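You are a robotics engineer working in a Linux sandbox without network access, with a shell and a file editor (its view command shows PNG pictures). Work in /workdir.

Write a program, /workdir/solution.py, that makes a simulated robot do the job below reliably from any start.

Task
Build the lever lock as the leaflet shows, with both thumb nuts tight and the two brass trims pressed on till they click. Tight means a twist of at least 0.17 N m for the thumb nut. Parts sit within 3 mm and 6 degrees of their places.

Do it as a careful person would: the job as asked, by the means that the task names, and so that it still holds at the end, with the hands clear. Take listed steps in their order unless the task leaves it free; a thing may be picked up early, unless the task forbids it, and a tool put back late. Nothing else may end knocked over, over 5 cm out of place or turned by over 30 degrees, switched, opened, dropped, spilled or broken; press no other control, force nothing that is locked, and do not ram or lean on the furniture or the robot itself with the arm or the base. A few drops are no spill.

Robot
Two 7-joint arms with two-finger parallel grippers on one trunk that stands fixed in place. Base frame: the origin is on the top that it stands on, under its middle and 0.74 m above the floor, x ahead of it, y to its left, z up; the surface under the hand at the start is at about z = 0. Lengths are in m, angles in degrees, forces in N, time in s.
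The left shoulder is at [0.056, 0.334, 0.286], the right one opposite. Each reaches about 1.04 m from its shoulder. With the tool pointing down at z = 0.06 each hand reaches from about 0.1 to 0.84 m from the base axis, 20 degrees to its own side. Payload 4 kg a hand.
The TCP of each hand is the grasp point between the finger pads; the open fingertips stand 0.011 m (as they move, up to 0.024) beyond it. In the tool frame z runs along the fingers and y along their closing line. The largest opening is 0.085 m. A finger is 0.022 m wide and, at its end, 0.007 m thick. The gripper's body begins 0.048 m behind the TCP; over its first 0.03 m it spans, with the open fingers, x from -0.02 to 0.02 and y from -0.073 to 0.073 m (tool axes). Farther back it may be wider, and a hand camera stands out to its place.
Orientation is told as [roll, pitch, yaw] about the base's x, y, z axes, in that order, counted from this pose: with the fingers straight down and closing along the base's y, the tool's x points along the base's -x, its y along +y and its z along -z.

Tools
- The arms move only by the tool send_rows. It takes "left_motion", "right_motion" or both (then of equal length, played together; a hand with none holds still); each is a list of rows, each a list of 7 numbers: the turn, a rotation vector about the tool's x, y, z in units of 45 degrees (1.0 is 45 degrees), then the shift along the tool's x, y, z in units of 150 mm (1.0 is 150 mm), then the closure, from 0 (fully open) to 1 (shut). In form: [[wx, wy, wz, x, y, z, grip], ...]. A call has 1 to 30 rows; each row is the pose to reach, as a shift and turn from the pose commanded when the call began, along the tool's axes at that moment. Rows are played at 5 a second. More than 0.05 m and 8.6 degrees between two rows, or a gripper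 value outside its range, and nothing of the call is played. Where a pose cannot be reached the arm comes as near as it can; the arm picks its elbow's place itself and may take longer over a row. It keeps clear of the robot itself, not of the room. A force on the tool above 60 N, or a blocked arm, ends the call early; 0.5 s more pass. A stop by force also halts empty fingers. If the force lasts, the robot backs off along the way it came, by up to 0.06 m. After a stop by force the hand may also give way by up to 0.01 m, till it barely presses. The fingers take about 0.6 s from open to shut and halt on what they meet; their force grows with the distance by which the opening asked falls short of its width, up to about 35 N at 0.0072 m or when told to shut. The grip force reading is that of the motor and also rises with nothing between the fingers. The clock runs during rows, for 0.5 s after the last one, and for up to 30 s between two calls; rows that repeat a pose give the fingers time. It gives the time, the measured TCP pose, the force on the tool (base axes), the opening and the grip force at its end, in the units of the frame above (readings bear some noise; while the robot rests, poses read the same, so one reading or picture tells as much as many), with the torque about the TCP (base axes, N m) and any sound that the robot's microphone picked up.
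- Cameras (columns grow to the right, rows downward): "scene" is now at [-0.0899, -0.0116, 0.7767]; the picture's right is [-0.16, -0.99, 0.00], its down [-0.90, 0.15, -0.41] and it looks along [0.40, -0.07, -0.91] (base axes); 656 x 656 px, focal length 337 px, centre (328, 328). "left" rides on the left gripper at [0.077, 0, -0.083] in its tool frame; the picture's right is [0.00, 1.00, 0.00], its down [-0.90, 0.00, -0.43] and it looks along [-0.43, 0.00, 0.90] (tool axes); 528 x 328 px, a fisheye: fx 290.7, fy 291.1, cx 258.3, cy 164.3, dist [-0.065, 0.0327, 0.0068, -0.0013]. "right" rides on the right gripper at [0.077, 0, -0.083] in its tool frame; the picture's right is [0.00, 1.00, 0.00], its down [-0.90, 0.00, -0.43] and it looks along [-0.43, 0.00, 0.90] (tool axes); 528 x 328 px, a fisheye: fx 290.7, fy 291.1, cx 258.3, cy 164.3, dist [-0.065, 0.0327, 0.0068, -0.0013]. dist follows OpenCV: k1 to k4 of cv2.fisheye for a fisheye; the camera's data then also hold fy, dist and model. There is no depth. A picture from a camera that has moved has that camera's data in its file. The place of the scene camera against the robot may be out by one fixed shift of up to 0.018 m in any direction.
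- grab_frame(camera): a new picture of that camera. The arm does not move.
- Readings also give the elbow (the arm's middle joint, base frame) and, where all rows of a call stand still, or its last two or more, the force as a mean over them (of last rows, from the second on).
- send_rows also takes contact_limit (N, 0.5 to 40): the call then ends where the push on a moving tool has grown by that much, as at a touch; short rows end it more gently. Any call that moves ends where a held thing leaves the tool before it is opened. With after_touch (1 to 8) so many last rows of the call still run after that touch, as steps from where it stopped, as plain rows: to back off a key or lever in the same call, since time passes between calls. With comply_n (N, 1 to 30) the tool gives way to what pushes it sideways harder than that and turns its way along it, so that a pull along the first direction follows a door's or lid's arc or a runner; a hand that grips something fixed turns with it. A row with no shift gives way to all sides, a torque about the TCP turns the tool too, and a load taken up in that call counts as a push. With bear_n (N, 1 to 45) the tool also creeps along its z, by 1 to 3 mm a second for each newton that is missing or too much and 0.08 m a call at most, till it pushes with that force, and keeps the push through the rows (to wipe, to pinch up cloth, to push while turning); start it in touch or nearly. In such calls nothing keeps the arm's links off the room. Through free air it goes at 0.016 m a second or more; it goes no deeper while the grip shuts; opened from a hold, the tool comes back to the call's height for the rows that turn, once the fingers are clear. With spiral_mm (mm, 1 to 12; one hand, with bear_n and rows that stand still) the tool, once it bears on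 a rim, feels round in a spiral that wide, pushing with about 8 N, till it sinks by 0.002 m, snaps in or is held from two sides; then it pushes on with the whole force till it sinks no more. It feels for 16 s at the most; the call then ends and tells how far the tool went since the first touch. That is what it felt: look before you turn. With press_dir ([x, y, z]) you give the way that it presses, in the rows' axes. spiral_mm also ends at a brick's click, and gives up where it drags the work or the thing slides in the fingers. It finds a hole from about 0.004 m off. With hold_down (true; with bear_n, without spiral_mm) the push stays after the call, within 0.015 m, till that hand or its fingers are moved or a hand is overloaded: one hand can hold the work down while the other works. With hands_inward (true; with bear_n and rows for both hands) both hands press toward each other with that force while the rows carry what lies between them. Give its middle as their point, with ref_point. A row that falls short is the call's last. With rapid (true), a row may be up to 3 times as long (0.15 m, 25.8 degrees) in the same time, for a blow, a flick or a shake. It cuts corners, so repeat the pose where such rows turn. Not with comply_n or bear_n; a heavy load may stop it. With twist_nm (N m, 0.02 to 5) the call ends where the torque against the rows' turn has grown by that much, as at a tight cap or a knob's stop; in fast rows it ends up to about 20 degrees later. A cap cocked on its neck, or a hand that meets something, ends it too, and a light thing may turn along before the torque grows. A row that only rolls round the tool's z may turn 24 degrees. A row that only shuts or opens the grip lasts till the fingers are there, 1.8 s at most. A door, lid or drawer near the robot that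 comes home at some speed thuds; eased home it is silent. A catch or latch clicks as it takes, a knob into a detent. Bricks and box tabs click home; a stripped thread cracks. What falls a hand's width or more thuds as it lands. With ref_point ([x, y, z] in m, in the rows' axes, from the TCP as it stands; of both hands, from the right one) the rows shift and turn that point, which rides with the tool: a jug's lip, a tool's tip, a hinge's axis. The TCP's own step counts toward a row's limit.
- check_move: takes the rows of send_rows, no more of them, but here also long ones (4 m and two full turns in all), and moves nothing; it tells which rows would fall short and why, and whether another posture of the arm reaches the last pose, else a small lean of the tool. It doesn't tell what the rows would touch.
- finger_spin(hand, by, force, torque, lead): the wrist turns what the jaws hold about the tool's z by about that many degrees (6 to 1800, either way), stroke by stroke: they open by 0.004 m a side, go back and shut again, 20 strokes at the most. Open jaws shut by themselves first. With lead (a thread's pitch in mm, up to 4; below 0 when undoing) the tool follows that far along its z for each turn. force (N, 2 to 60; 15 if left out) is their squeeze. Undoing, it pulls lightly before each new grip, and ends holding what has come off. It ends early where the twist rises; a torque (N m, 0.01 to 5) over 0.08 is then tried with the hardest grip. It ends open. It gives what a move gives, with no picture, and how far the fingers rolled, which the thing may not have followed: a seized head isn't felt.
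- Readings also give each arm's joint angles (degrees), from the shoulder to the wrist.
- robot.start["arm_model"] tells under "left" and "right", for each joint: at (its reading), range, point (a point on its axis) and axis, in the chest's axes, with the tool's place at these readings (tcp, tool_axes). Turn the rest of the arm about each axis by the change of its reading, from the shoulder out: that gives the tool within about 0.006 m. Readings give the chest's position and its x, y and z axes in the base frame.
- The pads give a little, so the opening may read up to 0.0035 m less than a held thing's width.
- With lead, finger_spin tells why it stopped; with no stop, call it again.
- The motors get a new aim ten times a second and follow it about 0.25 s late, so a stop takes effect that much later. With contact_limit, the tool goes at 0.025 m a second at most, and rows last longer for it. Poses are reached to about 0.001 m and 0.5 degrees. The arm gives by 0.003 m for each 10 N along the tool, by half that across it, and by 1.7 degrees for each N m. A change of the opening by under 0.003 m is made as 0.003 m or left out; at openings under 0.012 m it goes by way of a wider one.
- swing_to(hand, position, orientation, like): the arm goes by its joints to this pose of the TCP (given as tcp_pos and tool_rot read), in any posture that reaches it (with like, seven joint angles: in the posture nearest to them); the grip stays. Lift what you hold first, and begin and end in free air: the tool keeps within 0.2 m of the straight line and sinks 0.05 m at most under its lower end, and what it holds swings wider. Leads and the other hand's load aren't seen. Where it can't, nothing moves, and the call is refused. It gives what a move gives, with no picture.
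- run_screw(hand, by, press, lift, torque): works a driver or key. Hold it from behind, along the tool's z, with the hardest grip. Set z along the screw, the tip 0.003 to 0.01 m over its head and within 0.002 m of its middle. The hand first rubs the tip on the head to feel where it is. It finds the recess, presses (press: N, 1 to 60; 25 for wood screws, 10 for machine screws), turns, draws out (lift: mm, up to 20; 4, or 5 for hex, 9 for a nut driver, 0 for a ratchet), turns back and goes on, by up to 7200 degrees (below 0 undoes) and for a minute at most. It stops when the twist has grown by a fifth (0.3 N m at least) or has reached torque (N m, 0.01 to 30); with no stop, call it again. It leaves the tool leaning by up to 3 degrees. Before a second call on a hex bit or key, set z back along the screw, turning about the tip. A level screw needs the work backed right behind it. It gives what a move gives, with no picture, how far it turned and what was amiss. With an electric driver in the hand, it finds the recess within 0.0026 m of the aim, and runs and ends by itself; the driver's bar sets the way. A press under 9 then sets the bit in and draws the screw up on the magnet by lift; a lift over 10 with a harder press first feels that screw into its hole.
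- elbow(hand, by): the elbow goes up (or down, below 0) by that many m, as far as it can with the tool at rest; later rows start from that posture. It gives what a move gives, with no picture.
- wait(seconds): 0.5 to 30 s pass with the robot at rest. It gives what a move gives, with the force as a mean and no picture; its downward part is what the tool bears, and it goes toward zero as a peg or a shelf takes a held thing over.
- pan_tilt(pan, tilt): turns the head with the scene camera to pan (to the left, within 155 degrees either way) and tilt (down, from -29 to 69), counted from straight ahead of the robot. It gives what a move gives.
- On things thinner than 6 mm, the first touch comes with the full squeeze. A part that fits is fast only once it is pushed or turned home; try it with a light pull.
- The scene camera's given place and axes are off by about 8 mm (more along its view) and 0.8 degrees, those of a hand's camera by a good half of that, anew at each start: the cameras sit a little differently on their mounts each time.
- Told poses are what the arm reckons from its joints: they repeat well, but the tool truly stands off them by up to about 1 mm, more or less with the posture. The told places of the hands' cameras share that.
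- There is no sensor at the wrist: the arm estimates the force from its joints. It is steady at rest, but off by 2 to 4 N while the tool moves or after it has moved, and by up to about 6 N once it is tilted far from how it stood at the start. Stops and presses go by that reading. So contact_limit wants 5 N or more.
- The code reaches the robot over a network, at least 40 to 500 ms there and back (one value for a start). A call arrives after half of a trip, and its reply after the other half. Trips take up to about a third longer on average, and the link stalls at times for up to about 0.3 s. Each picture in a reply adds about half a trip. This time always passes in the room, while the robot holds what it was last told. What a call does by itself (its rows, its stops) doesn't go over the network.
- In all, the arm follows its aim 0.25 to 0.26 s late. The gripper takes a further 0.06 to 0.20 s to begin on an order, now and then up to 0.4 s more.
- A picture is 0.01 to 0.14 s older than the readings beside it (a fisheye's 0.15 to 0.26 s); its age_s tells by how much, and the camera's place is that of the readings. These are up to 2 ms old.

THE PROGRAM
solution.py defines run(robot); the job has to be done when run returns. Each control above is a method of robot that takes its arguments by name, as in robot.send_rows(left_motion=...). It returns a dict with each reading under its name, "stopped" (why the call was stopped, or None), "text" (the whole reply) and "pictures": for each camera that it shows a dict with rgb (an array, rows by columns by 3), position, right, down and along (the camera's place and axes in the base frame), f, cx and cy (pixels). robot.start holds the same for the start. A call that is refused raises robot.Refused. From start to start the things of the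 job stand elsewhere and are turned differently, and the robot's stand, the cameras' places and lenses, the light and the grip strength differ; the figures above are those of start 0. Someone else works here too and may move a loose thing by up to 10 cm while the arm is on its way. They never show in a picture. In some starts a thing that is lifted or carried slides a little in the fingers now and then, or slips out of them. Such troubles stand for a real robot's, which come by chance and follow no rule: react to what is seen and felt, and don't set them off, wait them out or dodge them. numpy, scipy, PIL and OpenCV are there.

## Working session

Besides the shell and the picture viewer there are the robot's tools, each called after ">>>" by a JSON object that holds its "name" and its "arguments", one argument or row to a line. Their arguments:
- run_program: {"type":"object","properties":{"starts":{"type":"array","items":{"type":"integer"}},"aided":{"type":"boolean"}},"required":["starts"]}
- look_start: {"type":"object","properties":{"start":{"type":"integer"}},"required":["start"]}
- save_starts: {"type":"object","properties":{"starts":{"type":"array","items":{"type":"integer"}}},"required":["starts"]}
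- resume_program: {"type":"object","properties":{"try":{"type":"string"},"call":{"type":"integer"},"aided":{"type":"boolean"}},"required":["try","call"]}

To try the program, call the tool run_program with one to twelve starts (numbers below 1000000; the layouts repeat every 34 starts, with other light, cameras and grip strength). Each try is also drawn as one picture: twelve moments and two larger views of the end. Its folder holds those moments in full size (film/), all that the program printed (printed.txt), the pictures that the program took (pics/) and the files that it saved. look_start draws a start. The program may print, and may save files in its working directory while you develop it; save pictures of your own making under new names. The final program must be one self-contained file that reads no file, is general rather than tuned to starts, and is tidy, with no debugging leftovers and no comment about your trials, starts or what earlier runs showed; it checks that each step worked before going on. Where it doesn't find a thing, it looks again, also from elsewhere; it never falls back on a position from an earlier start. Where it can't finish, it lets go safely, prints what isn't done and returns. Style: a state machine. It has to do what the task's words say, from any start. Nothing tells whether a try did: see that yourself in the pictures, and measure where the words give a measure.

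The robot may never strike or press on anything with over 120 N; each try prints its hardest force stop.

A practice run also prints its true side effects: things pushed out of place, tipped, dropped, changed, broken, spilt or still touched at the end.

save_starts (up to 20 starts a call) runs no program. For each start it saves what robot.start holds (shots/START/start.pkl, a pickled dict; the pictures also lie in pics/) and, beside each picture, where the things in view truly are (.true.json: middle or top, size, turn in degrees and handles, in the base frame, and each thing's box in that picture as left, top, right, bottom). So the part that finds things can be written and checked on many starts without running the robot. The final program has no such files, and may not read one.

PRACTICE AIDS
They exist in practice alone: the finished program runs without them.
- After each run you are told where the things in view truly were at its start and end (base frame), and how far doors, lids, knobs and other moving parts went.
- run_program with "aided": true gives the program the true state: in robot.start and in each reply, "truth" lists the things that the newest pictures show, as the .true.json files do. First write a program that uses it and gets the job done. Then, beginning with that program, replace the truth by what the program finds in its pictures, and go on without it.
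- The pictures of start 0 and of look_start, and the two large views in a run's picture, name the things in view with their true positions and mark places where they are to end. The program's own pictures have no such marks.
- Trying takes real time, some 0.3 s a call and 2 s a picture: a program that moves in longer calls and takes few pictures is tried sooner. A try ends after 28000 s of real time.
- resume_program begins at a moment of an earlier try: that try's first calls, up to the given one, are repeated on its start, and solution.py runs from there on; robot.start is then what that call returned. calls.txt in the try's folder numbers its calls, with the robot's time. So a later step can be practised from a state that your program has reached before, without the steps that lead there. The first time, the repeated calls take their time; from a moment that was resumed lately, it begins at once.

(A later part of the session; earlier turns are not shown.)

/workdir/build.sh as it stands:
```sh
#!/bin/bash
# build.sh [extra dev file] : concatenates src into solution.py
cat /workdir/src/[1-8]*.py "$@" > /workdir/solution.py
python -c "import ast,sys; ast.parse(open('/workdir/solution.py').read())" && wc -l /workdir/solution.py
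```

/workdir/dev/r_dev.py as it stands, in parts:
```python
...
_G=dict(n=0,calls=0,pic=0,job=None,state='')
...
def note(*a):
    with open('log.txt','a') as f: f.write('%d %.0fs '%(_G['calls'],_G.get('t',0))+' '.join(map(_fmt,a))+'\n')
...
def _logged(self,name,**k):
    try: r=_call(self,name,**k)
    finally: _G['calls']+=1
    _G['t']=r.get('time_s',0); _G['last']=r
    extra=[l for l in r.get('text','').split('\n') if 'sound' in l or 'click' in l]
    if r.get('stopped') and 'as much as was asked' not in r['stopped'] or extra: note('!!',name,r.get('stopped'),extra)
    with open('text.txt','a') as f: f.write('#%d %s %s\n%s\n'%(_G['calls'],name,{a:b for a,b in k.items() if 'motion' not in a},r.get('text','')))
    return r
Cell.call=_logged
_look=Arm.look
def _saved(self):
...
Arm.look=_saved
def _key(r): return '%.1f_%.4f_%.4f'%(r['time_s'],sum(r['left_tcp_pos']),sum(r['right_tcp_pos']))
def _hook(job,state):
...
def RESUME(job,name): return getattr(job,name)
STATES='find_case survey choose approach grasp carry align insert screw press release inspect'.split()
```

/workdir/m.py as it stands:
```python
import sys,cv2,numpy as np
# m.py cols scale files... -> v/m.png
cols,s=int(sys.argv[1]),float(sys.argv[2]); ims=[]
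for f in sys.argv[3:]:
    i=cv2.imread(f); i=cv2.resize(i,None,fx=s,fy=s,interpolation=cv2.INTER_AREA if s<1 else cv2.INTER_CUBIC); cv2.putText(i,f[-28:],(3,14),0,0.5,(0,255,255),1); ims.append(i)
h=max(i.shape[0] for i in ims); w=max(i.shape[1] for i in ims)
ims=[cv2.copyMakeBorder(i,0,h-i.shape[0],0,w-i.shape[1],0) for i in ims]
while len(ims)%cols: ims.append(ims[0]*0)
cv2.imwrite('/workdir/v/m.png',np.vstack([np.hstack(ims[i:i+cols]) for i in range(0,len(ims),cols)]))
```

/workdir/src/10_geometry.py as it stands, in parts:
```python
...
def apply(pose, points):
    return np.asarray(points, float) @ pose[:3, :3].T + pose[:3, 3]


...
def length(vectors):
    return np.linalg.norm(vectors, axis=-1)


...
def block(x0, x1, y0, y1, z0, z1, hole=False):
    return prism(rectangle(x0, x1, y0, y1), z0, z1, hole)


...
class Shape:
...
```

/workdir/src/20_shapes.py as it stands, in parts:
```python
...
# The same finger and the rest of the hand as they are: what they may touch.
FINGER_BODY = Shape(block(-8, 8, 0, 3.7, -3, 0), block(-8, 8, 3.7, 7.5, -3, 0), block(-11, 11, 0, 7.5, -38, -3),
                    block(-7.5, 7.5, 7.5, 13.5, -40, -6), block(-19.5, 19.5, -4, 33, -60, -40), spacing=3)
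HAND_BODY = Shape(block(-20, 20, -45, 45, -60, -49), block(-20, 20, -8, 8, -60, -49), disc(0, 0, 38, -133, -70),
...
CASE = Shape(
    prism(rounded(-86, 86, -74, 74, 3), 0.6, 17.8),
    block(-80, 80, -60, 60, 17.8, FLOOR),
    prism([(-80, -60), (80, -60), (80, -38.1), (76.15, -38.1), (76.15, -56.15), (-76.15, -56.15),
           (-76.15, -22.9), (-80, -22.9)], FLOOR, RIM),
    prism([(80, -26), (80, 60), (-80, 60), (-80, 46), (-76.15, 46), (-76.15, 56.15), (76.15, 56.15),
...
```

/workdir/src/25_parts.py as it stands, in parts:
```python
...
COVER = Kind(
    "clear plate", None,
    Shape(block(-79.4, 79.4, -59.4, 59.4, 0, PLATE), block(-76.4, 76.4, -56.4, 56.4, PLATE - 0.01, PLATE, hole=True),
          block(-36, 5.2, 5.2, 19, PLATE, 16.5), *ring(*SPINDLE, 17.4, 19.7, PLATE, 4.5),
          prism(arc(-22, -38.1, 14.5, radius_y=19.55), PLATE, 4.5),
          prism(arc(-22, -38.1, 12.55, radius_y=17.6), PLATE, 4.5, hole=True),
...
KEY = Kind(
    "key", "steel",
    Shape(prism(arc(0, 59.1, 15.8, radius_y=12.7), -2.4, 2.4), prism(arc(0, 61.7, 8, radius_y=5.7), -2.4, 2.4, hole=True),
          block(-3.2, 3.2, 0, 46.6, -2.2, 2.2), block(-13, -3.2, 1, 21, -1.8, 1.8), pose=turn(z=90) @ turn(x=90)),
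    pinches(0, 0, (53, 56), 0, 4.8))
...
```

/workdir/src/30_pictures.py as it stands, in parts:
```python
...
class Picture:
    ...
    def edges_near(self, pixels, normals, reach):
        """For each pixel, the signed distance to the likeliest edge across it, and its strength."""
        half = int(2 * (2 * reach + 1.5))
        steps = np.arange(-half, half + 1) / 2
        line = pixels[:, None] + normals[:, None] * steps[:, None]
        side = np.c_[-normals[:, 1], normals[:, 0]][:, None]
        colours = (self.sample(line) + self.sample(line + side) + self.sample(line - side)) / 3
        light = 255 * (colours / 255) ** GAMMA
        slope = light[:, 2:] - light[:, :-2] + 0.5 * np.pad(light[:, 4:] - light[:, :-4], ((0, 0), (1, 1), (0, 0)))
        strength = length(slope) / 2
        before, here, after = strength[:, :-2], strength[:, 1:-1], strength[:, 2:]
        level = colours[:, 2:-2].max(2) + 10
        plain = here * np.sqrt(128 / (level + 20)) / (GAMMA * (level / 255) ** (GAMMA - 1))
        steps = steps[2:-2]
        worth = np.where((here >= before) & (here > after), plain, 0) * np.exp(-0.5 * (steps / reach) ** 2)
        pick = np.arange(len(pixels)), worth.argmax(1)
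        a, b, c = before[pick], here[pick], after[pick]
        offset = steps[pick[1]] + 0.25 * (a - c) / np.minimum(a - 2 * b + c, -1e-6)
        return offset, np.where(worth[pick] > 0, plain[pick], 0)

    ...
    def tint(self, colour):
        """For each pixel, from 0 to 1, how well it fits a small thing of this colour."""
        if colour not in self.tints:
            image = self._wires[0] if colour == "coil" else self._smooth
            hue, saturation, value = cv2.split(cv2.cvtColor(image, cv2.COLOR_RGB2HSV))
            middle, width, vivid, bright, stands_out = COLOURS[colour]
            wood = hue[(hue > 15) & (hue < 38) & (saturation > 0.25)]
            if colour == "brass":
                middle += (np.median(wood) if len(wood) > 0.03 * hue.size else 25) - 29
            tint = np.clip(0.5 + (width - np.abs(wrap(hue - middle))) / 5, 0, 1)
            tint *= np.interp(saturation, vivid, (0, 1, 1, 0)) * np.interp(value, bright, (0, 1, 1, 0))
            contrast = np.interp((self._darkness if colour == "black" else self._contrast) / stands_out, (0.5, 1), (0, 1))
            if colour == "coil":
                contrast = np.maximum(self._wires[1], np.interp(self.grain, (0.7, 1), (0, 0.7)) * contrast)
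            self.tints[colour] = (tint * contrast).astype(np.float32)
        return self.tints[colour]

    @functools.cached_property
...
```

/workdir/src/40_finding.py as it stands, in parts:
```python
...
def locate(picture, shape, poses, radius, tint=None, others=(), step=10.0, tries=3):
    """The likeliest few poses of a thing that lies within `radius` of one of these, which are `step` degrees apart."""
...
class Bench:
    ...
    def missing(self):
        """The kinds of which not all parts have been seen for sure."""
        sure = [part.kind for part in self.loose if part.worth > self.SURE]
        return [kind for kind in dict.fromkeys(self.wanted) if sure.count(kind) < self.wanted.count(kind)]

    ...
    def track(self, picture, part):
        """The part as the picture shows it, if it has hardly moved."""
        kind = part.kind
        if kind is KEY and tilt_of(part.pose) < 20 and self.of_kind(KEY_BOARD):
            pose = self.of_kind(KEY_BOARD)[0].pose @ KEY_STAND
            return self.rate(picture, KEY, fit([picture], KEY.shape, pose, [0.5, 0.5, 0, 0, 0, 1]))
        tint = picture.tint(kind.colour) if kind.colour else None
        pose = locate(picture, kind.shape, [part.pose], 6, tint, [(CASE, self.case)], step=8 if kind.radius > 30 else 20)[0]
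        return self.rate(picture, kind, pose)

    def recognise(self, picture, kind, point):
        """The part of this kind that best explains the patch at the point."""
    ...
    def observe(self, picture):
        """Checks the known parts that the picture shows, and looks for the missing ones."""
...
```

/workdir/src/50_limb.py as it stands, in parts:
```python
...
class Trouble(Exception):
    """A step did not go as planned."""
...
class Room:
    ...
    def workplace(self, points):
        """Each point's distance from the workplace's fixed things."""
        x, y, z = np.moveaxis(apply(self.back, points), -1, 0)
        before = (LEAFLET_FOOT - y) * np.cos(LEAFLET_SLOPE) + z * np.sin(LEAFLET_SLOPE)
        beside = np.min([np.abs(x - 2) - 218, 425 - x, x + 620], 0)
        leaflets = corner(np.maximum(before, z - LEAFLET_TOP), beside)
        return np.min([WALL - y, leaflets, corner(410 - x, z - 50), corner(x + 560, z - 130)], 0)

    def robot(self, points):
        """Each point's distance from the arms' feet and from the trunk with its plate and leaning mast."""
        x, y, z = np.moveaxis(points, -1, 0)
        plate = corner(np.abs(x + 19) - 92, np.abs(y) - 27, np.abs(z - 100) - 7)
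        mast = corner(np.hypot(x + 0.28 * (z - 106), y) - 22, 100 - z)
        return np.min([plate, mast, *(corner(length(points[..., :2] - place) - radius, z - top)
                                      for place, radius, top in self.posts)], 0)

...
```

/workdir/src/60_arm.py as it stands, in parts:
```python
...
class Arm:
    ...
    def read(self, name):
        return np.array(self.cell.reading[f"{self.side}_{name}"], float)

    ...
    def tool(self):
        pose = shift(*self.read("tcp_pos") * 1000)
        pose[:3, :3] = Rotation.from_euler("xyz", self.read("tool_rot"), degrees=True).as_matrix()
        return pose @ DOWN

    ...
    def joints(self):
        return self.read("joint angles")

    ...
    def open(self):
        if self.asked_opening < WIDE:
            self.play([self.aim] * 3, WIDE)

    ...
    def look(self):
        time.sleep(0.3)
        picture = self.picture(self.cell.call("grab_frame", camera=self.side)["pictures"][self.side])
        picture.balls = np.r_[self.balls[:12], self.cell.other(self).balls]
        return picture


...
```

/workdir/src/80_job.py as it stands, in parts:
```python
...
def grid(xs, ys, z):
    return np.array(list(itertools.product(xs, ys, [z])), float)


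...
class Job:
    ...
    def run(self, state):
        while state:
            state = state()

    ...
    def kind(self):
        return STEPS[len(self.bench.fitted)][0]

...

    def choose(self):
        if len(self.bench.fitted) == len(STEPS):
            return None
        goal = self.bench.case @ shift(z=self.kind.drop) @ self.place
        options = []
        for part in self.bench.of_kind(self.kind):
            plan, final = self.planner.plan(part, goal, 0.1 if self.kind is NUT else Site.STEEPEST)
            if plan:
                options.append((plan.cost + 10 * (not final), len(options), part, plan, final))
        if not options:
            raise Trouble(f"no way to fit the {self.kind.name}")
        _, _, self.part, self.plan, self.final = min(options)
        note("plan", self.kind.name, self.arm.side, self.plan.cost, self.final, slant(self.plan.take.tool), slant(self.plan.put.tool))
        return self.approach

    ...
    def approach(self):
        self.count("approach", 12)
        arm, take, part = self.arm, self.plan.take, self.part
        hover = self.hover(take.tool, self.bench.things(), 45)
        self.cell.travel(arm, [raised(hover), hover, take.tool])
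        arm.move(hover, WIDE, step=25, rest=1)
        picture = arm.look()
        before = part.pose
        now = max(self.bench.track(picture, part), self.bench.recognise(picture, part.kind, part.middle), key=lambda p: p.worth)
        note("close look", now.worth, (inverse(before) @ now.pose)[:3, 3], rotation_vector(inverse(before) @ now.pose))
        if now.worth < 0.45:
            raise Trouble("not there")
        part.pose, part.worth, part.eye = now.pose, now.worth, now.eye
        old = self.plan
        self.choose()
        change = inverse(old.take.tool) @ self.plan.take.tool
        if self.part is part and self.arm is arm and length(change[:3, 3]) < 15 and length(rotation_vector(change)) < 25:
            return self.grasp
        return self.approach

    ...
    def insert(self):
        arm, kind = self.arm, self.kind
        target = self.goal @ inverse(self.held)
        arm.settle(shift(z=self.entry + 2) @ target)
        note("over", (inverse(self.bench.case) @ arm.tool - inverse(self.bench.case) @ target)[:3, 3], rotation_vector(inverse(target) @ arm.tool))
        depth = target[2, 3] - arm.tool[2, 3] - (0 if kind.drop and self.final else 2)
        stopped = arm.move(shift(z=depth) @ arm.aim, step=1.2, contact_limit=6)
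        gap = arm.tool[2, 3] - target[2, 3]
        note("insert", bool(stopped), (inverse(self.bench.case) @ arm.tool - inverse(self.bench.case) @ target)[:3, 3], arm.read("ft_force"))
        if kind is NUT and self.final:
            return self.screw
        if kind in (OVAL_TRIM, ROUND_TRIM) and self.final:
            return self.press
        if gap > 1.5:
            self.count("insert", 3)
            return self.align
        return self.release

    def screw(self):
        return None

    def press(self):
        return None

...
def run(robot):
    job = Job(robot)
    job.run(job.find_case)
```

View /workdir/v/m.png

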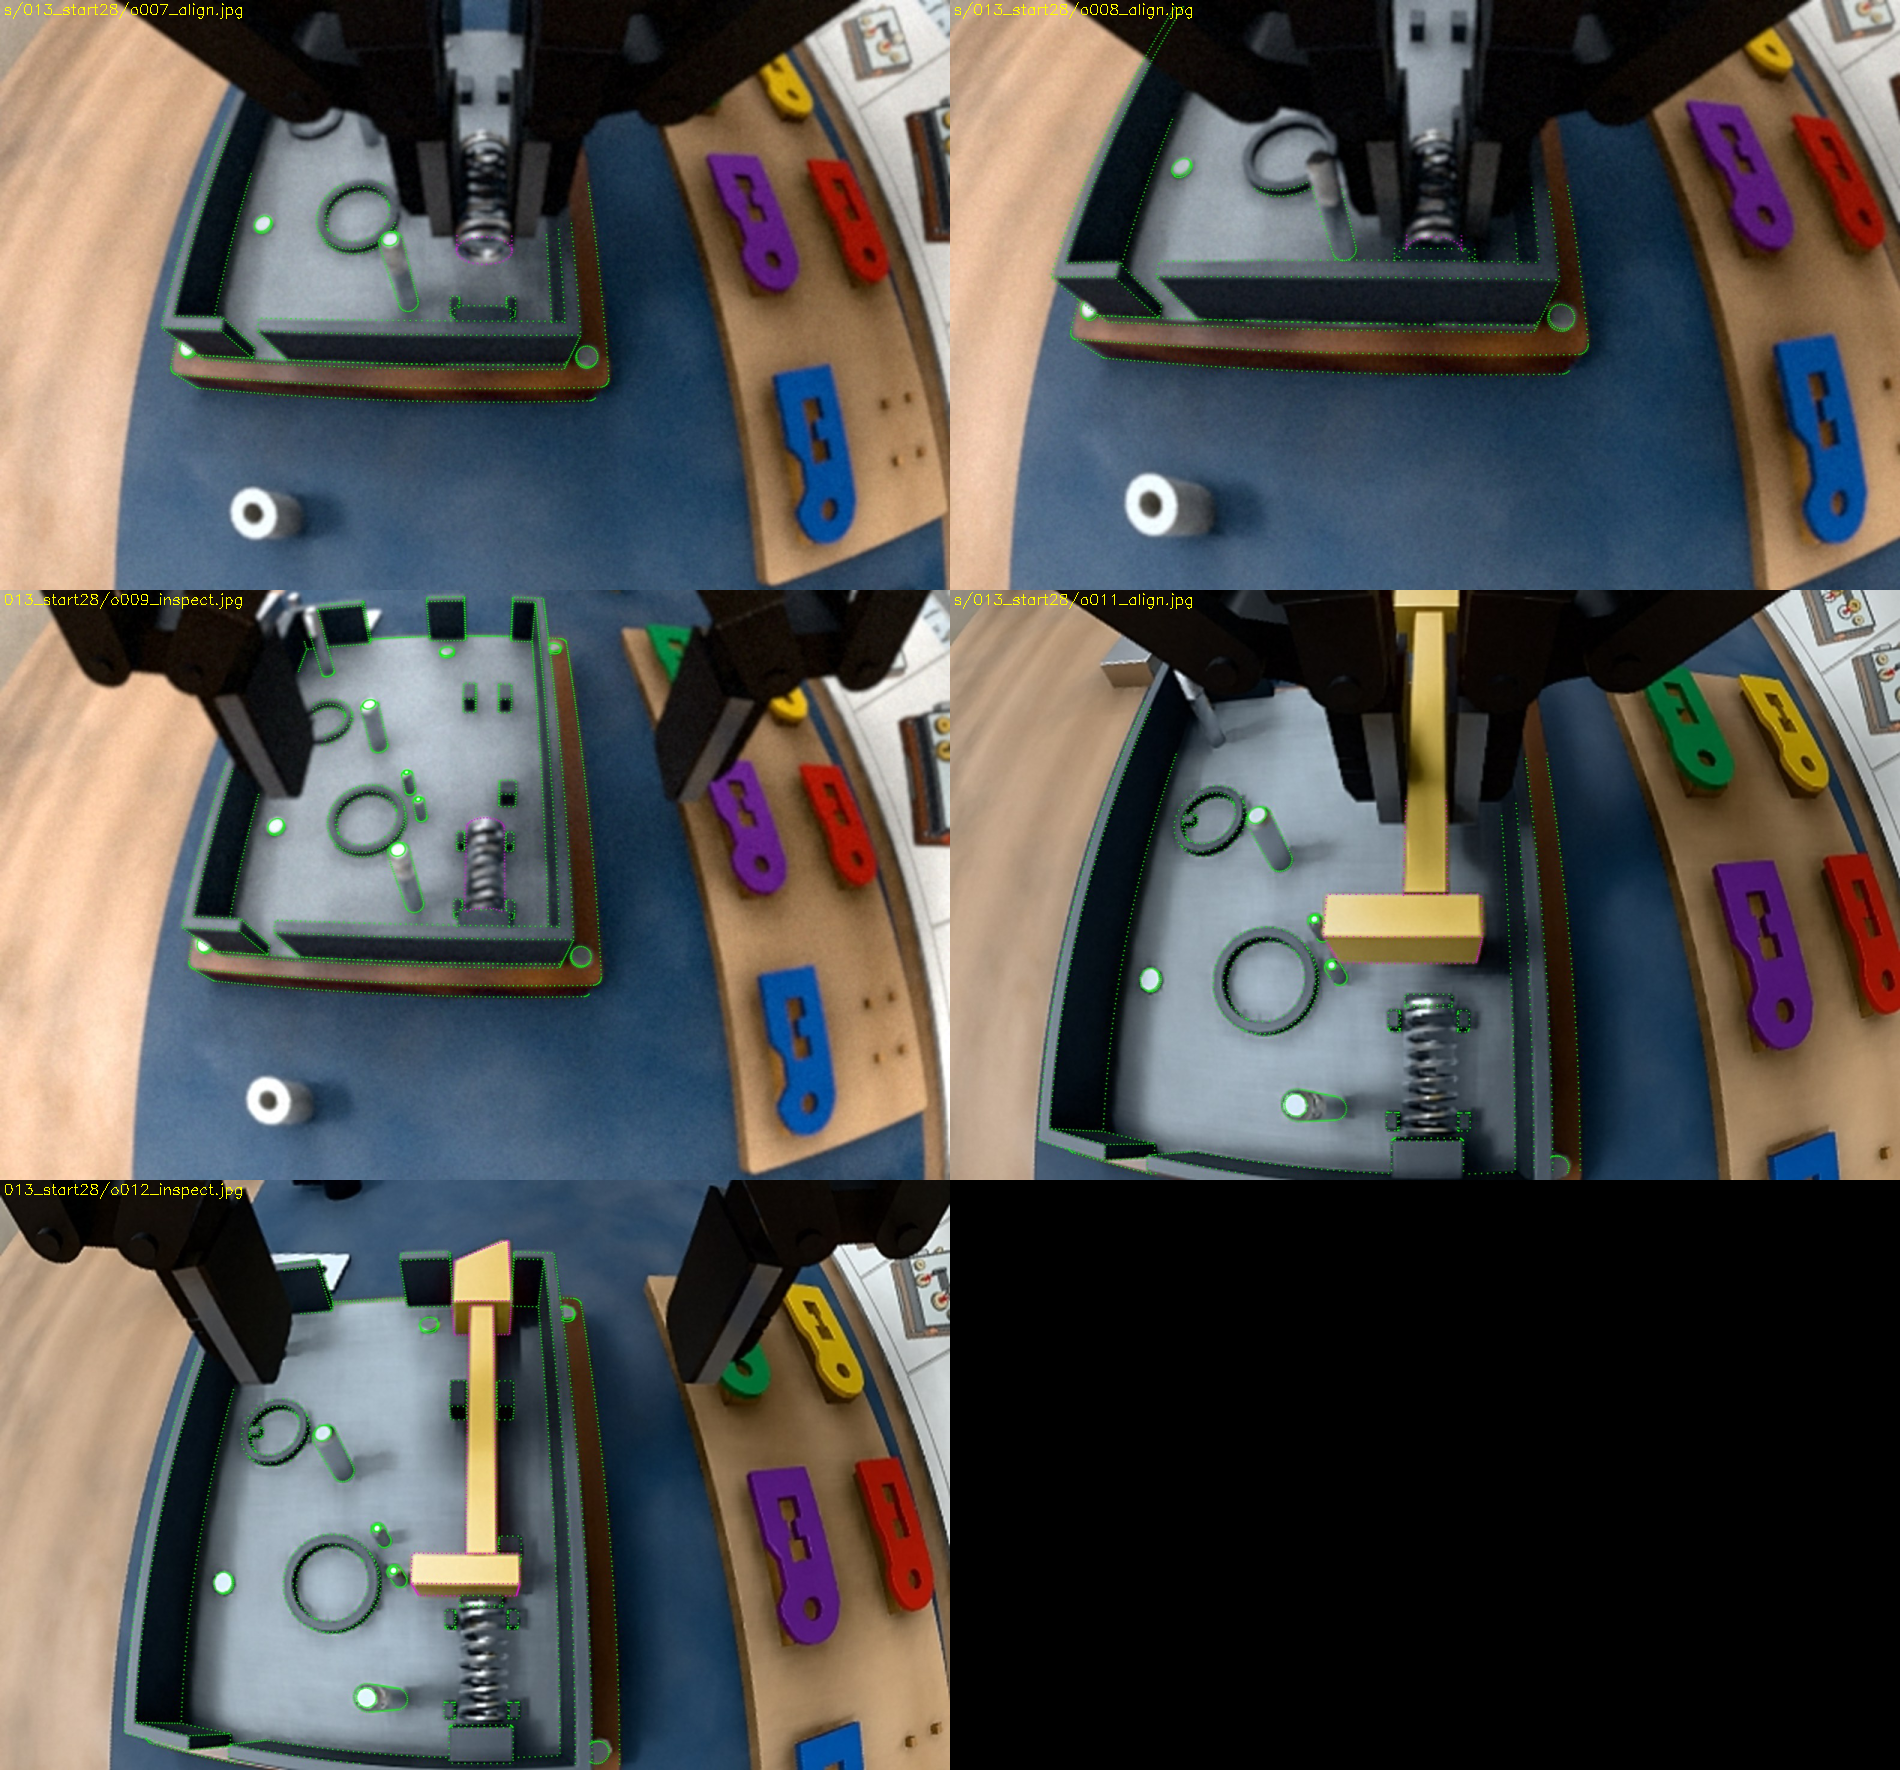

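```bash
cd /workdir && python - <<'E'
s=open('/workdir/src/80_job.py').read()
s=s.replace('''        if now.worth < 0.45:
            raise Trouble("not there")
''','''        if now.worth < 0.45:
            self.bench.loose.remove(part)
            self.bench.observe(picture)
            self.lost = part.middle
            return self.seek
''')
s=s.replace('''    def choose(self):
''','''    def seek(self):
        spots = apply(self.bench.case, grid(range(-480, 401, 30), range(-300, 351, 30), 8))
        spots = spots[(self.cell.room.workplace(spots) > 10) & (self.cell.room.robot(spots) > 10)]
        spots = spots[length(spots - self.lost) < 130]
        while len(spots) > 1 and self.kind in self.bench.missing():
            picture, shown = self.lookout.look(spots, 200)
            self.bench.observe(picture)
            spots = spots[~shown]
        return self.choose

    def choose(self):
''')
s=s.replace("if gap > 1.5:","if gap > (3 if kind.drop else 1.5):")
s=s.replace('''    def screw(self):
        return None
''','''    def screw(self):
        arm = self.arm
        arm.look()
        return None
''')
open('/workdir/src/80_job.py','w').write(s)
s=open('/workdir/src/20_shapes.py').read()
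s=s.replace('''Shape(block(-8, 8, 0, 3.7, -3, 0), block(-8, 8, 3.7, 7.5, -3, 0), block(-11, 11, 0, 7.5, -38, -3),
                    block(-7.5, 7.5, 7.5, 13.5, -40, -6), block''','''Shape(block(-11, 11, 0, 3.7, -38, 0), block(-11, 11, 3.7, 7.5, -38, 0),
                    block(-7.5, 7.5, 7.5, 13.5, -40, -6), block''')
open('/workdir/src/20_shapes.py','w').write(s)
s=open('/workdir/dev/r_dev.py').read()
s=s.replace("survey choose","survey seek choose").replace("_G['t']=r.get('time_s',0); _G['last']=r","_G['t']=r.get('time_s',_G.get('t',0)); _G['last']=r")
s=s.replace("'%.1f_%.4f_%.4f'%(r['time_s'],sum(r['left_tcp_pos']),sum(r['right_tcp_pos']))","'%.4f_%.4f_%.1f'%(sum(r['left_tcp_pos']),sum(r['right_tcp_pos']),r['time_s'])")
open('/workdir/dev/r_dev.py','w').write(s)
E
./build.sh dev/r_dev.py
```

```text
1905 /workdir/solution.py
```

>>> {"name": "run_program", "arguments": {
  "starts": [6,28]
}}

```text
start 6: the program ran to its end; ended at 228 s after 93 calls; force stops 0; side effects: none; picture: runs/014_start6/film.png
truly, at the start (base frame, m): latch bolt middle [0.317, 0.114, 0.009], turned -136.0 degrees; latch spring middle [0.355, -0.352, 0.007], turned -131.0 degrees; latch follower middle [0.116, 0.233, 0.011], turned 59.0 degrees; snib slide middle [0.277, 0.015, 0.01], turned 146.0 degrees; dead bolt middle [0.103, 0.171, 0.012], turned -4.0 degrees; red lever plate middle [0.484, -0.112, 0.018], turned -94.0 degrees; blue lever plate middle [0.421, -0.201, 0.018], turned -94.0 degrees; yellow lever plate middle [0.492, -0.018, 0.018], turned -94.0 degrees; green lever plate middle [0.436, -0.014, 0.018], turned -94.0 degrees; purple lever plate middle [0.428, -0.108, 0.018], turned -94.0 degrees; key barrel middle [0.222, 0.11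, 0.011], turned -39.0 degrees; spacer sleeve middle [0.173, -0.122, 0.013], turned 64.0 degrees; spacer sleeve middle [0.363, -0.236, 0.013], turned -58.0 degrees; clear lock plate middle [0.216, -0.391, 0.009], turned -126.0 degrees; spindle knob middle [0.458, -0.48, 0.034], turned -22.0 degrees; lever key middle [0.471, -0.315, 0.044], turned -90.0 degrees
truly, at the end (base frame, m): latch bolt middle [0.324, -0.078, 0.031], turned -90.0 degrees; latch spring middle [0.328, -0.159, 0.029], turned -90.0 degrees; latch follower middle [0.116, 0.233, 0.011], turned 59.0 degrees; snib slide middle [0.261, -0.185, 0.032], turned -91.0 degrees; dead bolt middle [0.103, 0.171, 0.012], turned -4.0 degrees; red lever plate middle [0.484, -0.112, 0.018], turned -94.0 degrees; blue lever plate middle [0.421, -0.201, 0.018], turned -94.0 degrees; yellow lever plate middle [0.492, -0.018, 0.018], turned -94.0 degrees; green lever plate middle [0.436, -0.014, 0.018], turned -94.0 degrees; purple lever plate middle [0.428, -0.108, 0.018], turned -94.0 degrees; key barrel middle [0.222, 0.11, 0.011], turned -39.0 degrees; spacer sleeve middle [0.173, -0.122, 0.013], turned 64.0 degrees; spacer sleeve middle [0.363, -0.236, 0.013], turned -58.0 degrees; clear lock plate middle [0.216, -0.391, 0.009], turned -126.0 degrees; spindle knob middle [0.458, -0.48, 0.034], turned -22.0 degrees; lever key middle [0.471, -0.315, 0.044], turned -90.0 degrees
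   return f(self,*a)
  File "solution.py", line 1686, in approach
    self.cell.travel(arm, [raised(hover), hover, take.tool])
    ~~~~~~~~~~~~~~~~^^^^^^^^^^^^^^^^^^^^^^^^^^^^^^^^^^^^^^^^
  File "solution.py", line 1327, in travel
    self.make_way(self.other(arm), np.concatenate([swept, *(arm_balls(arm.limb, joints) for joints in path)]))
    ~~~~~~~~~~~~~^^^^^^^^^^^^^^^^^^^^^^^^^^^^^^^^^^^^^^^^^^^^^^^^^^^^^^^^^^^^^^^^^^^^^^^^^^^^^^^^^^^^^^^^^^^^^
  File "solution.py", line 1350, in make_way
    raise NoWay(f"the {arm.side} arm cannot make way")
<run_path>.NoWay: the left arm cannot make way

start 28: the program ran to its end; ended at 650 s after 382 calls; force stops 0; side effects: none; picture: runs/014_start28/film.png
truly, at the start (base frame, m): latch bolt middle [0.218, 0.053, 0.009], turned 77.0 degrees; latch spring middle [0.28, 0.051, 0.007], turned -44.0 degrees; latch follower middle [0.208, -0.062, 0.011], turned 142.0 degrees; snib slide middle [0.138, 0.178, 0.01], turned -120.0 degrees; dead bolt middle [0.282, -0.086, 0.012], turned 80.0 degrees; red lever plate middle [0.427, 0.191, 0.018], turned 5.0 degrees; blue lever plate middle [0.525, 0.143, 0.018], turned 5.0 degrees; yellow lever plate middle [0.333, 0.183, 0.018], turned 5.0 degrees; green lever plate middle [0.338, 0.128, 0.018], turned 5.0 degrees; purple lever plate middle [0.431, 0.135, 0.018], turned 5.0 degrees; key barrel middle [0.045, 0.118, 0.011], turned -26.0 degrees; spacer sleeve middle [0.683, 0.256, 0.013], turned -132.0 degrees; spacer sleeve middle [0.539, -0.039, 0.013], turned 117.0 degrees; clear lock plate middle [0.709, -0.093, 0.009], turned -52.0 degrees; spindle knob middle [0.715, 0.071, 0.034], turned 78.0 degrees; lever key middle [0.619, 0.175, 0.044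], turned 1.0 degrees
truly, at the end (base frame, m): latch bolt middle [0.378, 0.024, 0.031], turned 0.0 degrees; latch follower middle [0.435, -0.005, 0.033], turned 0.0 degrees; snib slide middle [0.485, -0.039, 0.032], turned 0.0 degrees; dead bolt middle [0.365, -0.015, 0.034], turned 0.0 degrees; red lever plate middle [0.383, -0.016, 0.028], turned 1.0 degrees; blue lever plate middle [0.383, -0.015, 0.032], turned 1.0 degrees; yellow lever plate middle [0.383, -0.016, 0.036], turned 1.0 degrees; green lever plate middle [0.383, -0.015, 0.04], turned 0.0 degrees; purple lever plate middle [0.383, -0.015, 0.044], turned 1.0 degrees; key barrel middle [0.387, -0.041, 0.033], turned 0.0 degrees; spacer sleeve middle [0.353, -0.047, 0.035], turned 130.0 degrees; spacer sleeve middle [0.47, 0.005, 0.035], turned 97.0 degrees; clear lock plate middle [0.709, -0.093, 0.009], turned -52.0 degrees; spindle knob middle [0.715, 0.071, 0.034], turned 78.0 degrees; lever key middle [0.619, 0.175, 0.044], turned 1.0 degrees; thumb nut middle [0.118, -0.03, 0.007], turned 72.0 degrees
nch.recognise(picture, part.kind, part.middle), key=lambda p: p.worth)
                                               ~~~~~~~~~~~~~~~~~~~~^^^^^^^^^^^^^^^^^^^^^^^^^^^^^^^^^
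  File "solution.py", line 928, in recognise
    for pose in locate(picture, kind.shape, poses, kind.radius, picture.tint(kind.colour), [(CASE, self.case)],
                                                                ~~~~~~~~~~~~^^^^^^^^^^^^^
  File "solution.py", line 569, in tint
    middle, width, vivid, bright, stands_out = COLOURS[colour]
                                               ~~~~~~~^^^^^^^^
KeyError: None
```

```bash
cd /workdir && grep -v '>>' runs/014_start28/log.txt | grep -v -e plan -e opened -e 'File' | cut -c1-200 | head -120
```

```text
2 14s case [410.57 -7.10 -0.37] 0.19 0.74
2 14s cpu 23.26
10 63s missing []
10 63s cpu 26.96
13 80s close look 0.72 [-0.56 -1.83 -0.00] [0.00 0.00 -17.58]
20 96s down None [-0.24 0.13 0.10] 22.80 22.60
21 97s closed 13.30 12.80 [0.60 -0.70 2.00]
28 108s align 0.64 [0.25 0.08 0.43] [-0.16 -0.22 0.01] held 0.45 [-0.02 0.10 -0.19] [-0.00 0.79 -1.32]
32 111s over [-0.05 0.28 27.57] [-0.09 0.19 -0.12]
33 116s insert True [-0.15 0.18 8.67] [-0.50 -0.90 1.50]
34 116s align 0.62 [0.11 -0.08 0.91] [-0.33 -0.11 0.06] held 0.24 [-0.19 -0.08 -0.20] [0.00 -0.06 0.89]
38 120s over [-0.58 0.70 26.99] [-0.00 -0.37 -0.19]
39 125s insert False [-0.98 0.60 0.09] [2.10 -1.50 1.40]
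44 132s inspect 0.70 0.52 [0.53 0.22 -0.11] [-0.00 -0.10 -0.44]
49 146s close look 0.82 [-0.01 1.09 -0.00] [-0.00 0.00 -0.10]
53 154s down None [0.49 0.61 -0.43] 18 18.10
54 156s closed 8.10 8 [-1.10 -1.20 1.00]
60 165s align 0.67 [-0.63 -0.34 0.58] [-0.39 0.03 -0.28] held 0.44 [0.43 0.08 -0.06] [-0.02 0.37 -0.06]
64 169s over [-0.08 0.70 26.00] [-0.42 0.07 0.15]
65 174s insert False [0.42 0.70 -0.70] [-2.50 -1.10 3.30]
70 180s inspect 0.67 0.68 [0.23 0.27 -0.61] [0.33 0.05 -0.06]
74 188s close look 0.78 [-0.43 -0.50 -0.00] [-0.00 -0.00 -2.25]
80 197s down None [-0.51 0.13 -0.10] 38 37.70
81 198s closed 28.10 28 [-1.40 0.70 1.50]
87 213s align 0.65 [-0.54 -0.14 0.48] [-0.36 -0.07 -0.16] held 0.63 [-0.18 -0.00 -0.25] [-0.34 1.05 0.54]
88 214s over [0.12 -0.05 26.17] [-0.14 0.15 0.07]
89 220s insert False [0.22 -0.25 -0.73] [-0.60 0.60 2.40]
94 225s inspect 0.64 0.69 [-0.12 0.26 -0.10] [0.09 -0.27 0.03]
98 231s close look 0.52 [-0.89 0.79 0.00] [-0.00 -0.00 -1.72]
105 242s down None [-0.74 0.41 0.56] 31.80 32.60
106 243s closed 22.60 21.80 [-1.30 1.20 0.20]
112 256s align 0.70 [-0.57 0.08 0.93] [0.26 0.08 -0.19] held 0.61 [-0.16 -0.01 -0.66] [-0.08 0.01 0.17]
116 259s over [0.30 0.11 11.70] [-0.18 -0.09 -0.03]
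117 262s insert False [0.60 0.61 -0.50] [-0.70 1.20 2.20]
122 268s inspect 0.72 0.58 [0.02 0.21 -0.05] [0.16 0.01 -0.42]
126 279s close look 0.78 [-0.26 1.26 -0.00] [0.00 -0.00 0.12]
133 291s down None [-0.19 0.23 0.90] 38 37.70
134 292s closed 28.10 28 [-1.40 0.30 1.60]
140 302s align 0.66 [-0.03 -0.16 0.57] [-0.44 0.02 -0.27] held 0.59 [-0.46 -0.04 1.00] [0.22 0.23 0.14]
144 306s over [0.51 -0.89 26.07] [-0.38 0.03 -0.24]
145 311s insert False [-0.29 -0.48 -1.63] [-4.30 1.50 -0.70]
150 317s inspect 0.65 0.55 [-0.24 0.12 -0.53] [0.07 -0.45 0.17]
153 322s close look 0.82 [-1.41 -0.39 -0.00] [-0.00 -0.00 0.87]
160 332s down None [0.17 0.15 0.03] 36 35.50
161 334s closed 25.90 26 [-0.30 -1.60 2.30]
169 346s align 0.60 [0.04 0.47 0.88] [0.48 0.06 0.02] held 0.74 [0.06 -0.11 0.03] [0.03 -0.13 0.18]
173 350s over [-0.24 -0.77 21.25] [-0.17 -0.13 0.28]
174 354s insert False [-0.13 0.03 -0.05] [1.90 -1.80 0.80]
179 360s inspect 0.63 0.78 [0.18 -0.28 -0.44] [-0.01 -0.20 0.47]
183 365s close look 0.82 [-0.55 -0.37 0.00] [-0.00 0.00 0.33]
190 375s down None [0.13 -0.04 -0.67] 36 35.90
191 376s closed 25.90 26 [1.80 -1.20 1.10]
197 384s align 0.59 [0.03 0.44 0.82] [0.52 0.09 -0.07] held 0.83 [0.06 0.01 -0.19] [-0.02 -0.38 -0.15]
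201 388s over [-0.92 0.24 17.12] [-0.01 0.12 -0.23]
202 391s insert False [-0.62 -0.06 -0.38] [1.40 -2.90 1.60]
207 397s inspect 0.64 0.74 [0.22 -0.23 -0.10] [0.07 -0.01 0.18]
211 402s close look 0.87 [0.64 0.28 -0.00] [-0.00 -0.00 -0.09]
218 412s down None [-0.45 -0.21 0.63] 36 36.30
219 413s closed 25.90 26 [0.70 -2.40 2.60]
225 421s align 0.60 [0.23 0.34 0.95] [0.51 0.07 0.00] held 0.79 [-0.36 -0.09 -0.11] [0.10 -0.58 0.12]
229 424s over [0.21 0.99 13.02] [0.00 0.02 -0.09]
230 426s insert True [0.11 0.09 8.02] [0.00 -1.50 1.60]
231 426s align 0.60 [-0.01 0.45 0.56] [0.10 0.14 0.00] held 0.80 [-0.02 -0.14 -0.08] [0.11 -0.25 0.23]
235 430s over [1.07 0.42 12.22] [0.01 -0.03 -0.16]
236 433s insert False [0.06 -0.18 1.02] [-1.90 -1.80 2.10]
241 438s inspect 0.63 0.76 [0.25 -0.40 -0.52] [0.01 -0.44 0.55]
245 444s close look 0.86 [0.45 0.11 0.00] [-0.00 0.00 -0.88]
252 453s down None [0.18 -0.51 -0.07] 36 36.30
253 454s closed 25.90 26 [0.20 -1.70 0.60]
259 462s align 0.59 [-0.01 0.40 0.41] [0.44 0.11 -0.03] held 0.87 [0.88 -0.05 -0.44] [0.09 0.47 0.18]
263 466s over [0.20 0.66 8.97] [0.09 -0.13 0.13]
264 468s insert False [0.20 0.76 0.07] [1.90 -2.50 1.40]
269 473s inspect 0.63 0.76 [0.35 0.23 -0.02] [-0.06 -0.08 -0.19]
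273 478s close look 0.83 [-0.08 -0.03 -0.00] [-0.00 -0.00 0.13]
280 488s down None [0.35 0.55 0.03] 36 36.30
281 489s closed 25.90 26 [0.70 -1.90 2.10]
287 496s align 0.60 [0.26 0.50 0.63] [0.58 0.11 0.01] held 0.75 [0.43 -0.08 0.38] [0.10 -0.37 0.37]
288 498s over [-0.04 -0.14 5.96] [0.20 -0.17 -0.14]
289 499s insert False [-0.34 0.16 0.36] [0.40 -2.80 0.80]
294 505s inspect 0.60 0.63 [0.09 -0.11 -0.26] [-0.06 -0.45 -0.03]
298 512s close look 0.69 [-1.08 -0.27 0.00] [-0.00 0.00 -0.28]
305 523s down None [0.08 0.14 0.48] 24.30 24.40
306 524s closed 14.80 14.30 [1.70 -1.50 1.30]
313 534s align 0.72 [0.06 0.80 -0.01] [0.02 -0.10 -0.12] held 0.65 [0.46 -0.07 -0.06] [0.13 0.75 0.02]
317 538s over [0.09 0.05 29.67] [0.14 0.15 0.29]
318 543s insert False [0.09 -0.55 -0.43] [1.20 -1.00 2.00]
323 549s inspect 0.69 0.73 [-0.09 -0.83 0.21] [0.27 0.22 -0.30]
328 559s close look 0.70 [-0.21 0.20 0.00] [-0.00 -0.00 -0.46]
335 569s down None [-0.46 0.20 0.08] 24.30 24.40
336 570s closed 14.40 14.30 [-2.10 1.80 -1.00]
342 578s align 0.70 [-0.60 0.13 0.32] [0.04 -0.36 -0.28] held 0.34 [0.05 0.19 -0.13] [0.10 0.66 0.02]
343 580s over [-0.10 0.16 30.02] [0.10 -0.04 -0.06]
344 586s insert False [0.10 0.26 0.02] [-2.20 -0.40 -0.80]
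349 591s inspect 0.69 0.73 [0.25 -0.18 0.14] [-0.56 0.19 -0.11]
354 599s close look 0.76 [-0.43 0.32 0.00] [-0.00 -0.00 37.38]
358 606s close look 0.80 [0.15 -0.43 0.00] [0.00 0.00 -0.62]
362 613s down None [-0.06 0.23 0.41] 27.80 28.10
363 614s closed 16.60 17.80 [-0.70 0.80 1.40]
370 627s align 0.59 [-0.55 -0.05 1.16] [-0.34 -0.07 -0.22] held 0.72 [0.44 -0.00 0.16] [-0.02 0.82 0.48]
372 629s over [0.11 -0.07 19.80] [-0.02 -0.08 0.04]
373 634s insert False [-0.29 0.23 -1.80] [-0.80 -0.10 -0.30]
378 639s inspect 0.61 0.75 [-0.36 0.92 0.17] [-0.16 -0.31 0.60]
382 650s Traceback (most recent call last):
    else: _run(robot)
          ~~~~^^^^^^^
    job.run(job.find_case)
    ~~~~~~~^^^^^^^^^^^^^^^
    state = state()
    return f(self,*a)
    now = max(self.bench.track(picture, part), self.bench.recognise(picture, part.kind, part.middle), key=lambda p: p.worth)
                                               ~~~~~~~~~~~~~~~~~~~~^^^^^^^^^^^^^^^^^^^^^^^^^^^^^^^^^
    for pose in locate(picture, kind.shape, poses, kind.radius, picture.tint(kind.colour), [(CASE, self.case)],
                                                                ~~~~~~~~~~~~^^^^^^^^^^^^^
    middle, width, vivid, bright, stands_out = COLOURS[colour]
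                                               ~~~~~~~^^^^^^^^
KeyError: None
```

```bash
cd /workdir
python - <<'E'
s=open('/workdir/src/40_finding.py').read()
s=s.replace('''        """For each pixel''','''        """For each pixel''')
s=s.replace('''        tint = picture.tint(kind.colour) if kind.colour else None
        pose = locate(picture, kind.shape, [part.pose], 6, tint, [(CASE''','''        pose = locate(picture, kind.shape, [part.pose], 6, picture.tint(kind.colour), [(CASE''')
open('/workdir/src/40_finding.py','w').write(s)
s=open('/workdir/src/30_pictures.py').read()
s=s.replace('''        if colour not in self.tints:
''','''        if colour and colour not in self.tints:
''').replace("        return self.tints[colour]\n","        return self.tints.get(colour)\n")
open('/workdir/src/30_pictures.py','w').write(s)
s=open('/workdir/src/80_job.py').read()
s=s.replace('''        now = max(self.bench.track(picture, part), self.bench.recognise(picture, part.kind, part.middle), key=lambda p: p.worth)
''','''        now = self.bench.track(picture, part)
        if part.kind not in (COVER, KEY):
            now = max(now, self.bench.recognise(picture, part.kind, part.middle), key=lambda p: p.worth)
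''')
open('/workdir/src/80_job.py','w').write(s)
s=open('/workdir/dev/r_dev.py').read()
s=s.replace('''_look=Arm.look''','''_play=Arm.play
def _played(self,poses,*a,**k):
    r=_play(self,poses,*a,**k)
    with open('aims.txt','a') as f: f.write(json.dumps([_G['calls'],self.side,bool(r),poses[-1].tolist(),self.tool.tolist(),self.joints.tolist(),self.read('ft_force').tolist()])+'\\n')
    return r
Arm.play=_played
_look=Arm.look''')
open('/workdir/dev/r_dev.py','w').write(s)
E
./build.sh dev/r_dev.py; grep '>>' runs/014_start28/log.txt | tail -5; tail -5 runs/014_start28/calls.txt
```

```text
1912 /workdir/solution.py
370 627s >> insert 12
373 634s >> release 12
377 639s >> inspect 13
378 639s >> choose 13
378 639s >> approach 13
378 639.6 s grab_frame
379 641.4 s send_rows
380 648.5 s swing_to
381 649.8 s send_rows
382 650.2 s grab_frame
```

>>> {"name": "resume_program", "arguments": {
  "try": "014_start28",
  "call": 377
}}

```text
start 28: the program ran to its end; ended at 639 s after 0 calls; force stops 0; side effects: none; picture: runs/015_start28/film.png
truly, at the start (base frame, m): latch bolt middle [0.218, 0.053, 0.009], turned 77.0 degrees; latch spring middle [0.28, 0.051, 0.007], turned -44.0 degrees; latch follower middle [0.208, -0.062, 0.011], turned 142.0 degrees; snib slide middle [0.138, 0.178, 0.01], turned -120.0 degrees; dead bolt middle [0.282, -0.086, 0.012], turned 80.0 degrees; red lever plate middle [0.427, 0.191, 0.018], turned 5.0 degrees; blue lever plate middle [0.525, 0.143, 0.018], turned 5.0 degrees; yellow lever plate middle [0.333, 0.183, 0.018], turned 5.0 degrees; green lever plate middle [0.338, 0.128, 0.018], turned 5.0 degrees; purple lever plate middle [0.431, 0.135, 0.018], turned 5.0 degrees; key barrel middle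 [0.045, 0.118, 0.011], turned -26.0 degrees; spacer sleeve middle [0.683, 0.256, 0.013], turned -132.0 degrees; spacer sleeve middle [0.539, -0.039, 0.013], turned 117.0 degrees; clear lock plate middle [0.709, -0.093, 0.009], turned -52.0 degrees; spindle knob middle [0.715, 0.071, 0.034], turned 78.0 degrees; lever key middle [0.619, 0.175, 0.044], turned 1.0 degrees
truly, at the end (base frame, m): latch bolt middle [0.378, 0.024, 0.031], turned 0.0 degrees; latch spring middle [0.461, 0.028, 0.029], turned 0.0 degrees; latch follower middle [0.435, -0.005, 0.033], turned 0.0 degrees; snib slide middle [0.485, -0.039, 0.032], turned 0.0 degrees; dead bolt middle [0.365, -0.015, 0.034], turned 0.0 degrees; red lever plate middle [0.383, -0.016, 0.028], turned 1.0 degrees; blue lever plate middle [0.383, -0.015, 0.032], turned 1.0 degrees; yellow lever plate middle [0.383, -0.016, 0.036], turned 1.0 degrees; green lever plate middle [0.383, -0.015, 0.04], turned 0.0 degrees; purple lever plate middle [0.383, -0.015, 0.044], turned 1.0 degrees; key barrel middle [0.387, -0.041, 0.033], turned 0.0 degrees; spacer sleeve middle [0.353, -0.047, 0.035], turned 130.0 degrees; spacer sleeve middle [0.47, 0.005, 0.035], turned 97.0 degrees; clear lock plate middle [0.709, -0.093, 0.009], turned -52.0 degrees; spindle knob middle [0.715, 0.071, 0.034], turned 78.0 degrees; lever key middle [0.619, 0.175, 0.044], turned 1.0 degrees
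Traceback (most recent call last):
  File "solution.py", line 1906, in run
    f=sorted(glob.glob('/workdir/runs/*/st/%s.pkl'%_key(robot.start)))[-1]
      ~~~~~~~~~~~~~~~~~~~~~~~~~~~~~~~~~~~~~~~~~~~~~~~~~~~~~~~~~~~~~~~~^^^^
IndexError: list index out of range
```

```bash
cd /workdir && ls -t runs/014_start28/st | head -4; cat runs/015_start28/calls.txt | tail -3; grep -A14 '^#377 ' runs/014_start28/text.txt | head -16
```

```text
0.9279_0.4443_639.3.pkl
0.9279_0.3987_633.5.pkl
0.9279_0.4233_626.9.pkl
0.9279_0.2122_616.0.pkl
375 636.3 s send_rows
376 637.5 s send_rows
377 639.3 s send_rows
#377 send_rows {}
time_s: 639.3
left_tcp_pos: [0.2603, 0.3278, 0.3398]
left_tool_rot: [-0.1, -0.1, 143.7]
left_ft_force: [1.4, -1.7, 0.7]
left_mean force: [1.4, -1.67, 0.74]
left_wrist_torque: [0.41, 0.01, 0.1]
left_width: 0.0851
left_gripper_force: 0.0
left_joint angles: [0.2, -15.3, -0.2, 113.0, 0.1, 82.3, 35.9]
left_elbow: [-0.051, 0.3358, 0.6921]
right_tcp_pos: [0.3878, -0.0412, 0.0977]
right_tool_rot: [0.1, -0.6, -89.5]
right_ft_force: [-0.6, 1.9, -0.6]
right_mean force: [-0.56, 1.91, -0.68]
```

```bash
cd /workdir && python - <<'E'
s=open('/workdir/dev/r_dev.py').read()
s=s.replace("""            f=sorted(glob.glob('/workdir/runs/*/st/%s.pkl'%_key(robot.start)))[-1]
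""","""            num=lambda k:np.array(list(map(float,k.split('_'))))*(100,100,1)
            f=min(sorted(glob.glob('/workdir/runs/*_%s/st/*.pkl'%os.getcwd().split('_')[-1]),reverse=True),key=lambda f:round(length(num(os.path.basename(f)[:-4])-num(_key(robot.start))),1))
            note('key',_key(robot.start))
""")
open('/workdir/dev/r_dev.py','w').write(s)
E
./build.sh dev/r_dev.py
```

```text
1914 /workdir/solution.py
```

>>> {"name": "resume_program", "arguments": {
  "try": "014_start28",
  "call": 377
}}

```text
start 28: the program ran to its end; ended at 720 s after 50 calls; force stops 0; side effects: lock nut is still touched; picture: runs/016_start28/film.png
truly, at the start (base frame, m): latch bolt middle [0.218, 0.053, 0.009], turned 77.0 degrees; latch spring middle [0.28, 0.051, 0.007], turned -44.0 degrees; latch follower middle [0.208, -0.062, 0.011], turned 142.0 degrees; snib slide middle [0.138, 0.178, 0.01], turned -120.0 degrees; dead bolt middle [0.282, -0.086, 0.012], turned 80.0 degrees; red lever plate middle [0.427, 0.191, 0.018], turned 5.0 degrees; blue lever plate middle [0.525, 0.143, 0.018], turned 5.0 degrees; yellow lever plate middle [0.333, 0.183, 0.018], turned 5.0 degrees; green lever plate middle [0.338, 0.128, 0.018], turned 5.0 degrees; purple lever plate middle [0.431, 0.135, 0.018], turned 5.0 degrees; key barrel middle [0.045, 0.118, 0.011], turned -26.0 degrees; spacer sleeve middle [0.683, 0.256, 0.013], turned -132.0 degrees; spacer sleeve middle [0.539, -0.039, 0.013], turned 117.0 degrees; clear lock plate middle [0.709, -0.093, 0.009], turned -52.0 degrees; spindle knob middle [0.715, 0.071, 0.034], turned 78.0 degrees; lever key middle [0.619, 0.175, 0.044], turned 1.0 degrees
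truly, at the end (base frame, m): latch bolt middle [0.378, 0.024, 0.031], turned 0.0 degrees; latch spring middle [0.461, 0.028, 0.029], turned 0.0 degrees; latch follower middle [0.435, -0.005, 0.033], turned 0.0 degrees; snib slide middle [0.485, -0.039, 0.032], turned 0.0 degrees; dead bolt middle [0.365, -0.015, 0.034], turned 0.0 degrees; red lever plate middle [0.383, -0.016, 0.028], turned 1.0 degrees; blue lever plate middle [0.383, -0.015, 0.032], turned 1.0 degrees; yellow lever plate middle [0.383, -0.016, 0.036], turned 1.0 degrees; green lever plate middle [0.383, -0.015, 0.04], turned 0.0 degrees; purple lever plate middle [0.383, -0.015, 0.044], turned 1.0 degrees; key barrel middle [0.387, -0.041, 0.033], turned 0.0 degrees; spacer sleeve middle [0.353, -0.047, 0.035], turned 130.0 degrees; spacer sleeve middle [0.47, 0.005, 0.035], turned 97.0 degrees; clear lock plate middle [0.411, -0.006, 0.056], turned 0.0 degrees; spindle knob middle [0.715, 0.071, 0.034], turned 78.0 degrees; lever key middle [0.619, 0.175, 0.044], turned 1.0 degrees
```

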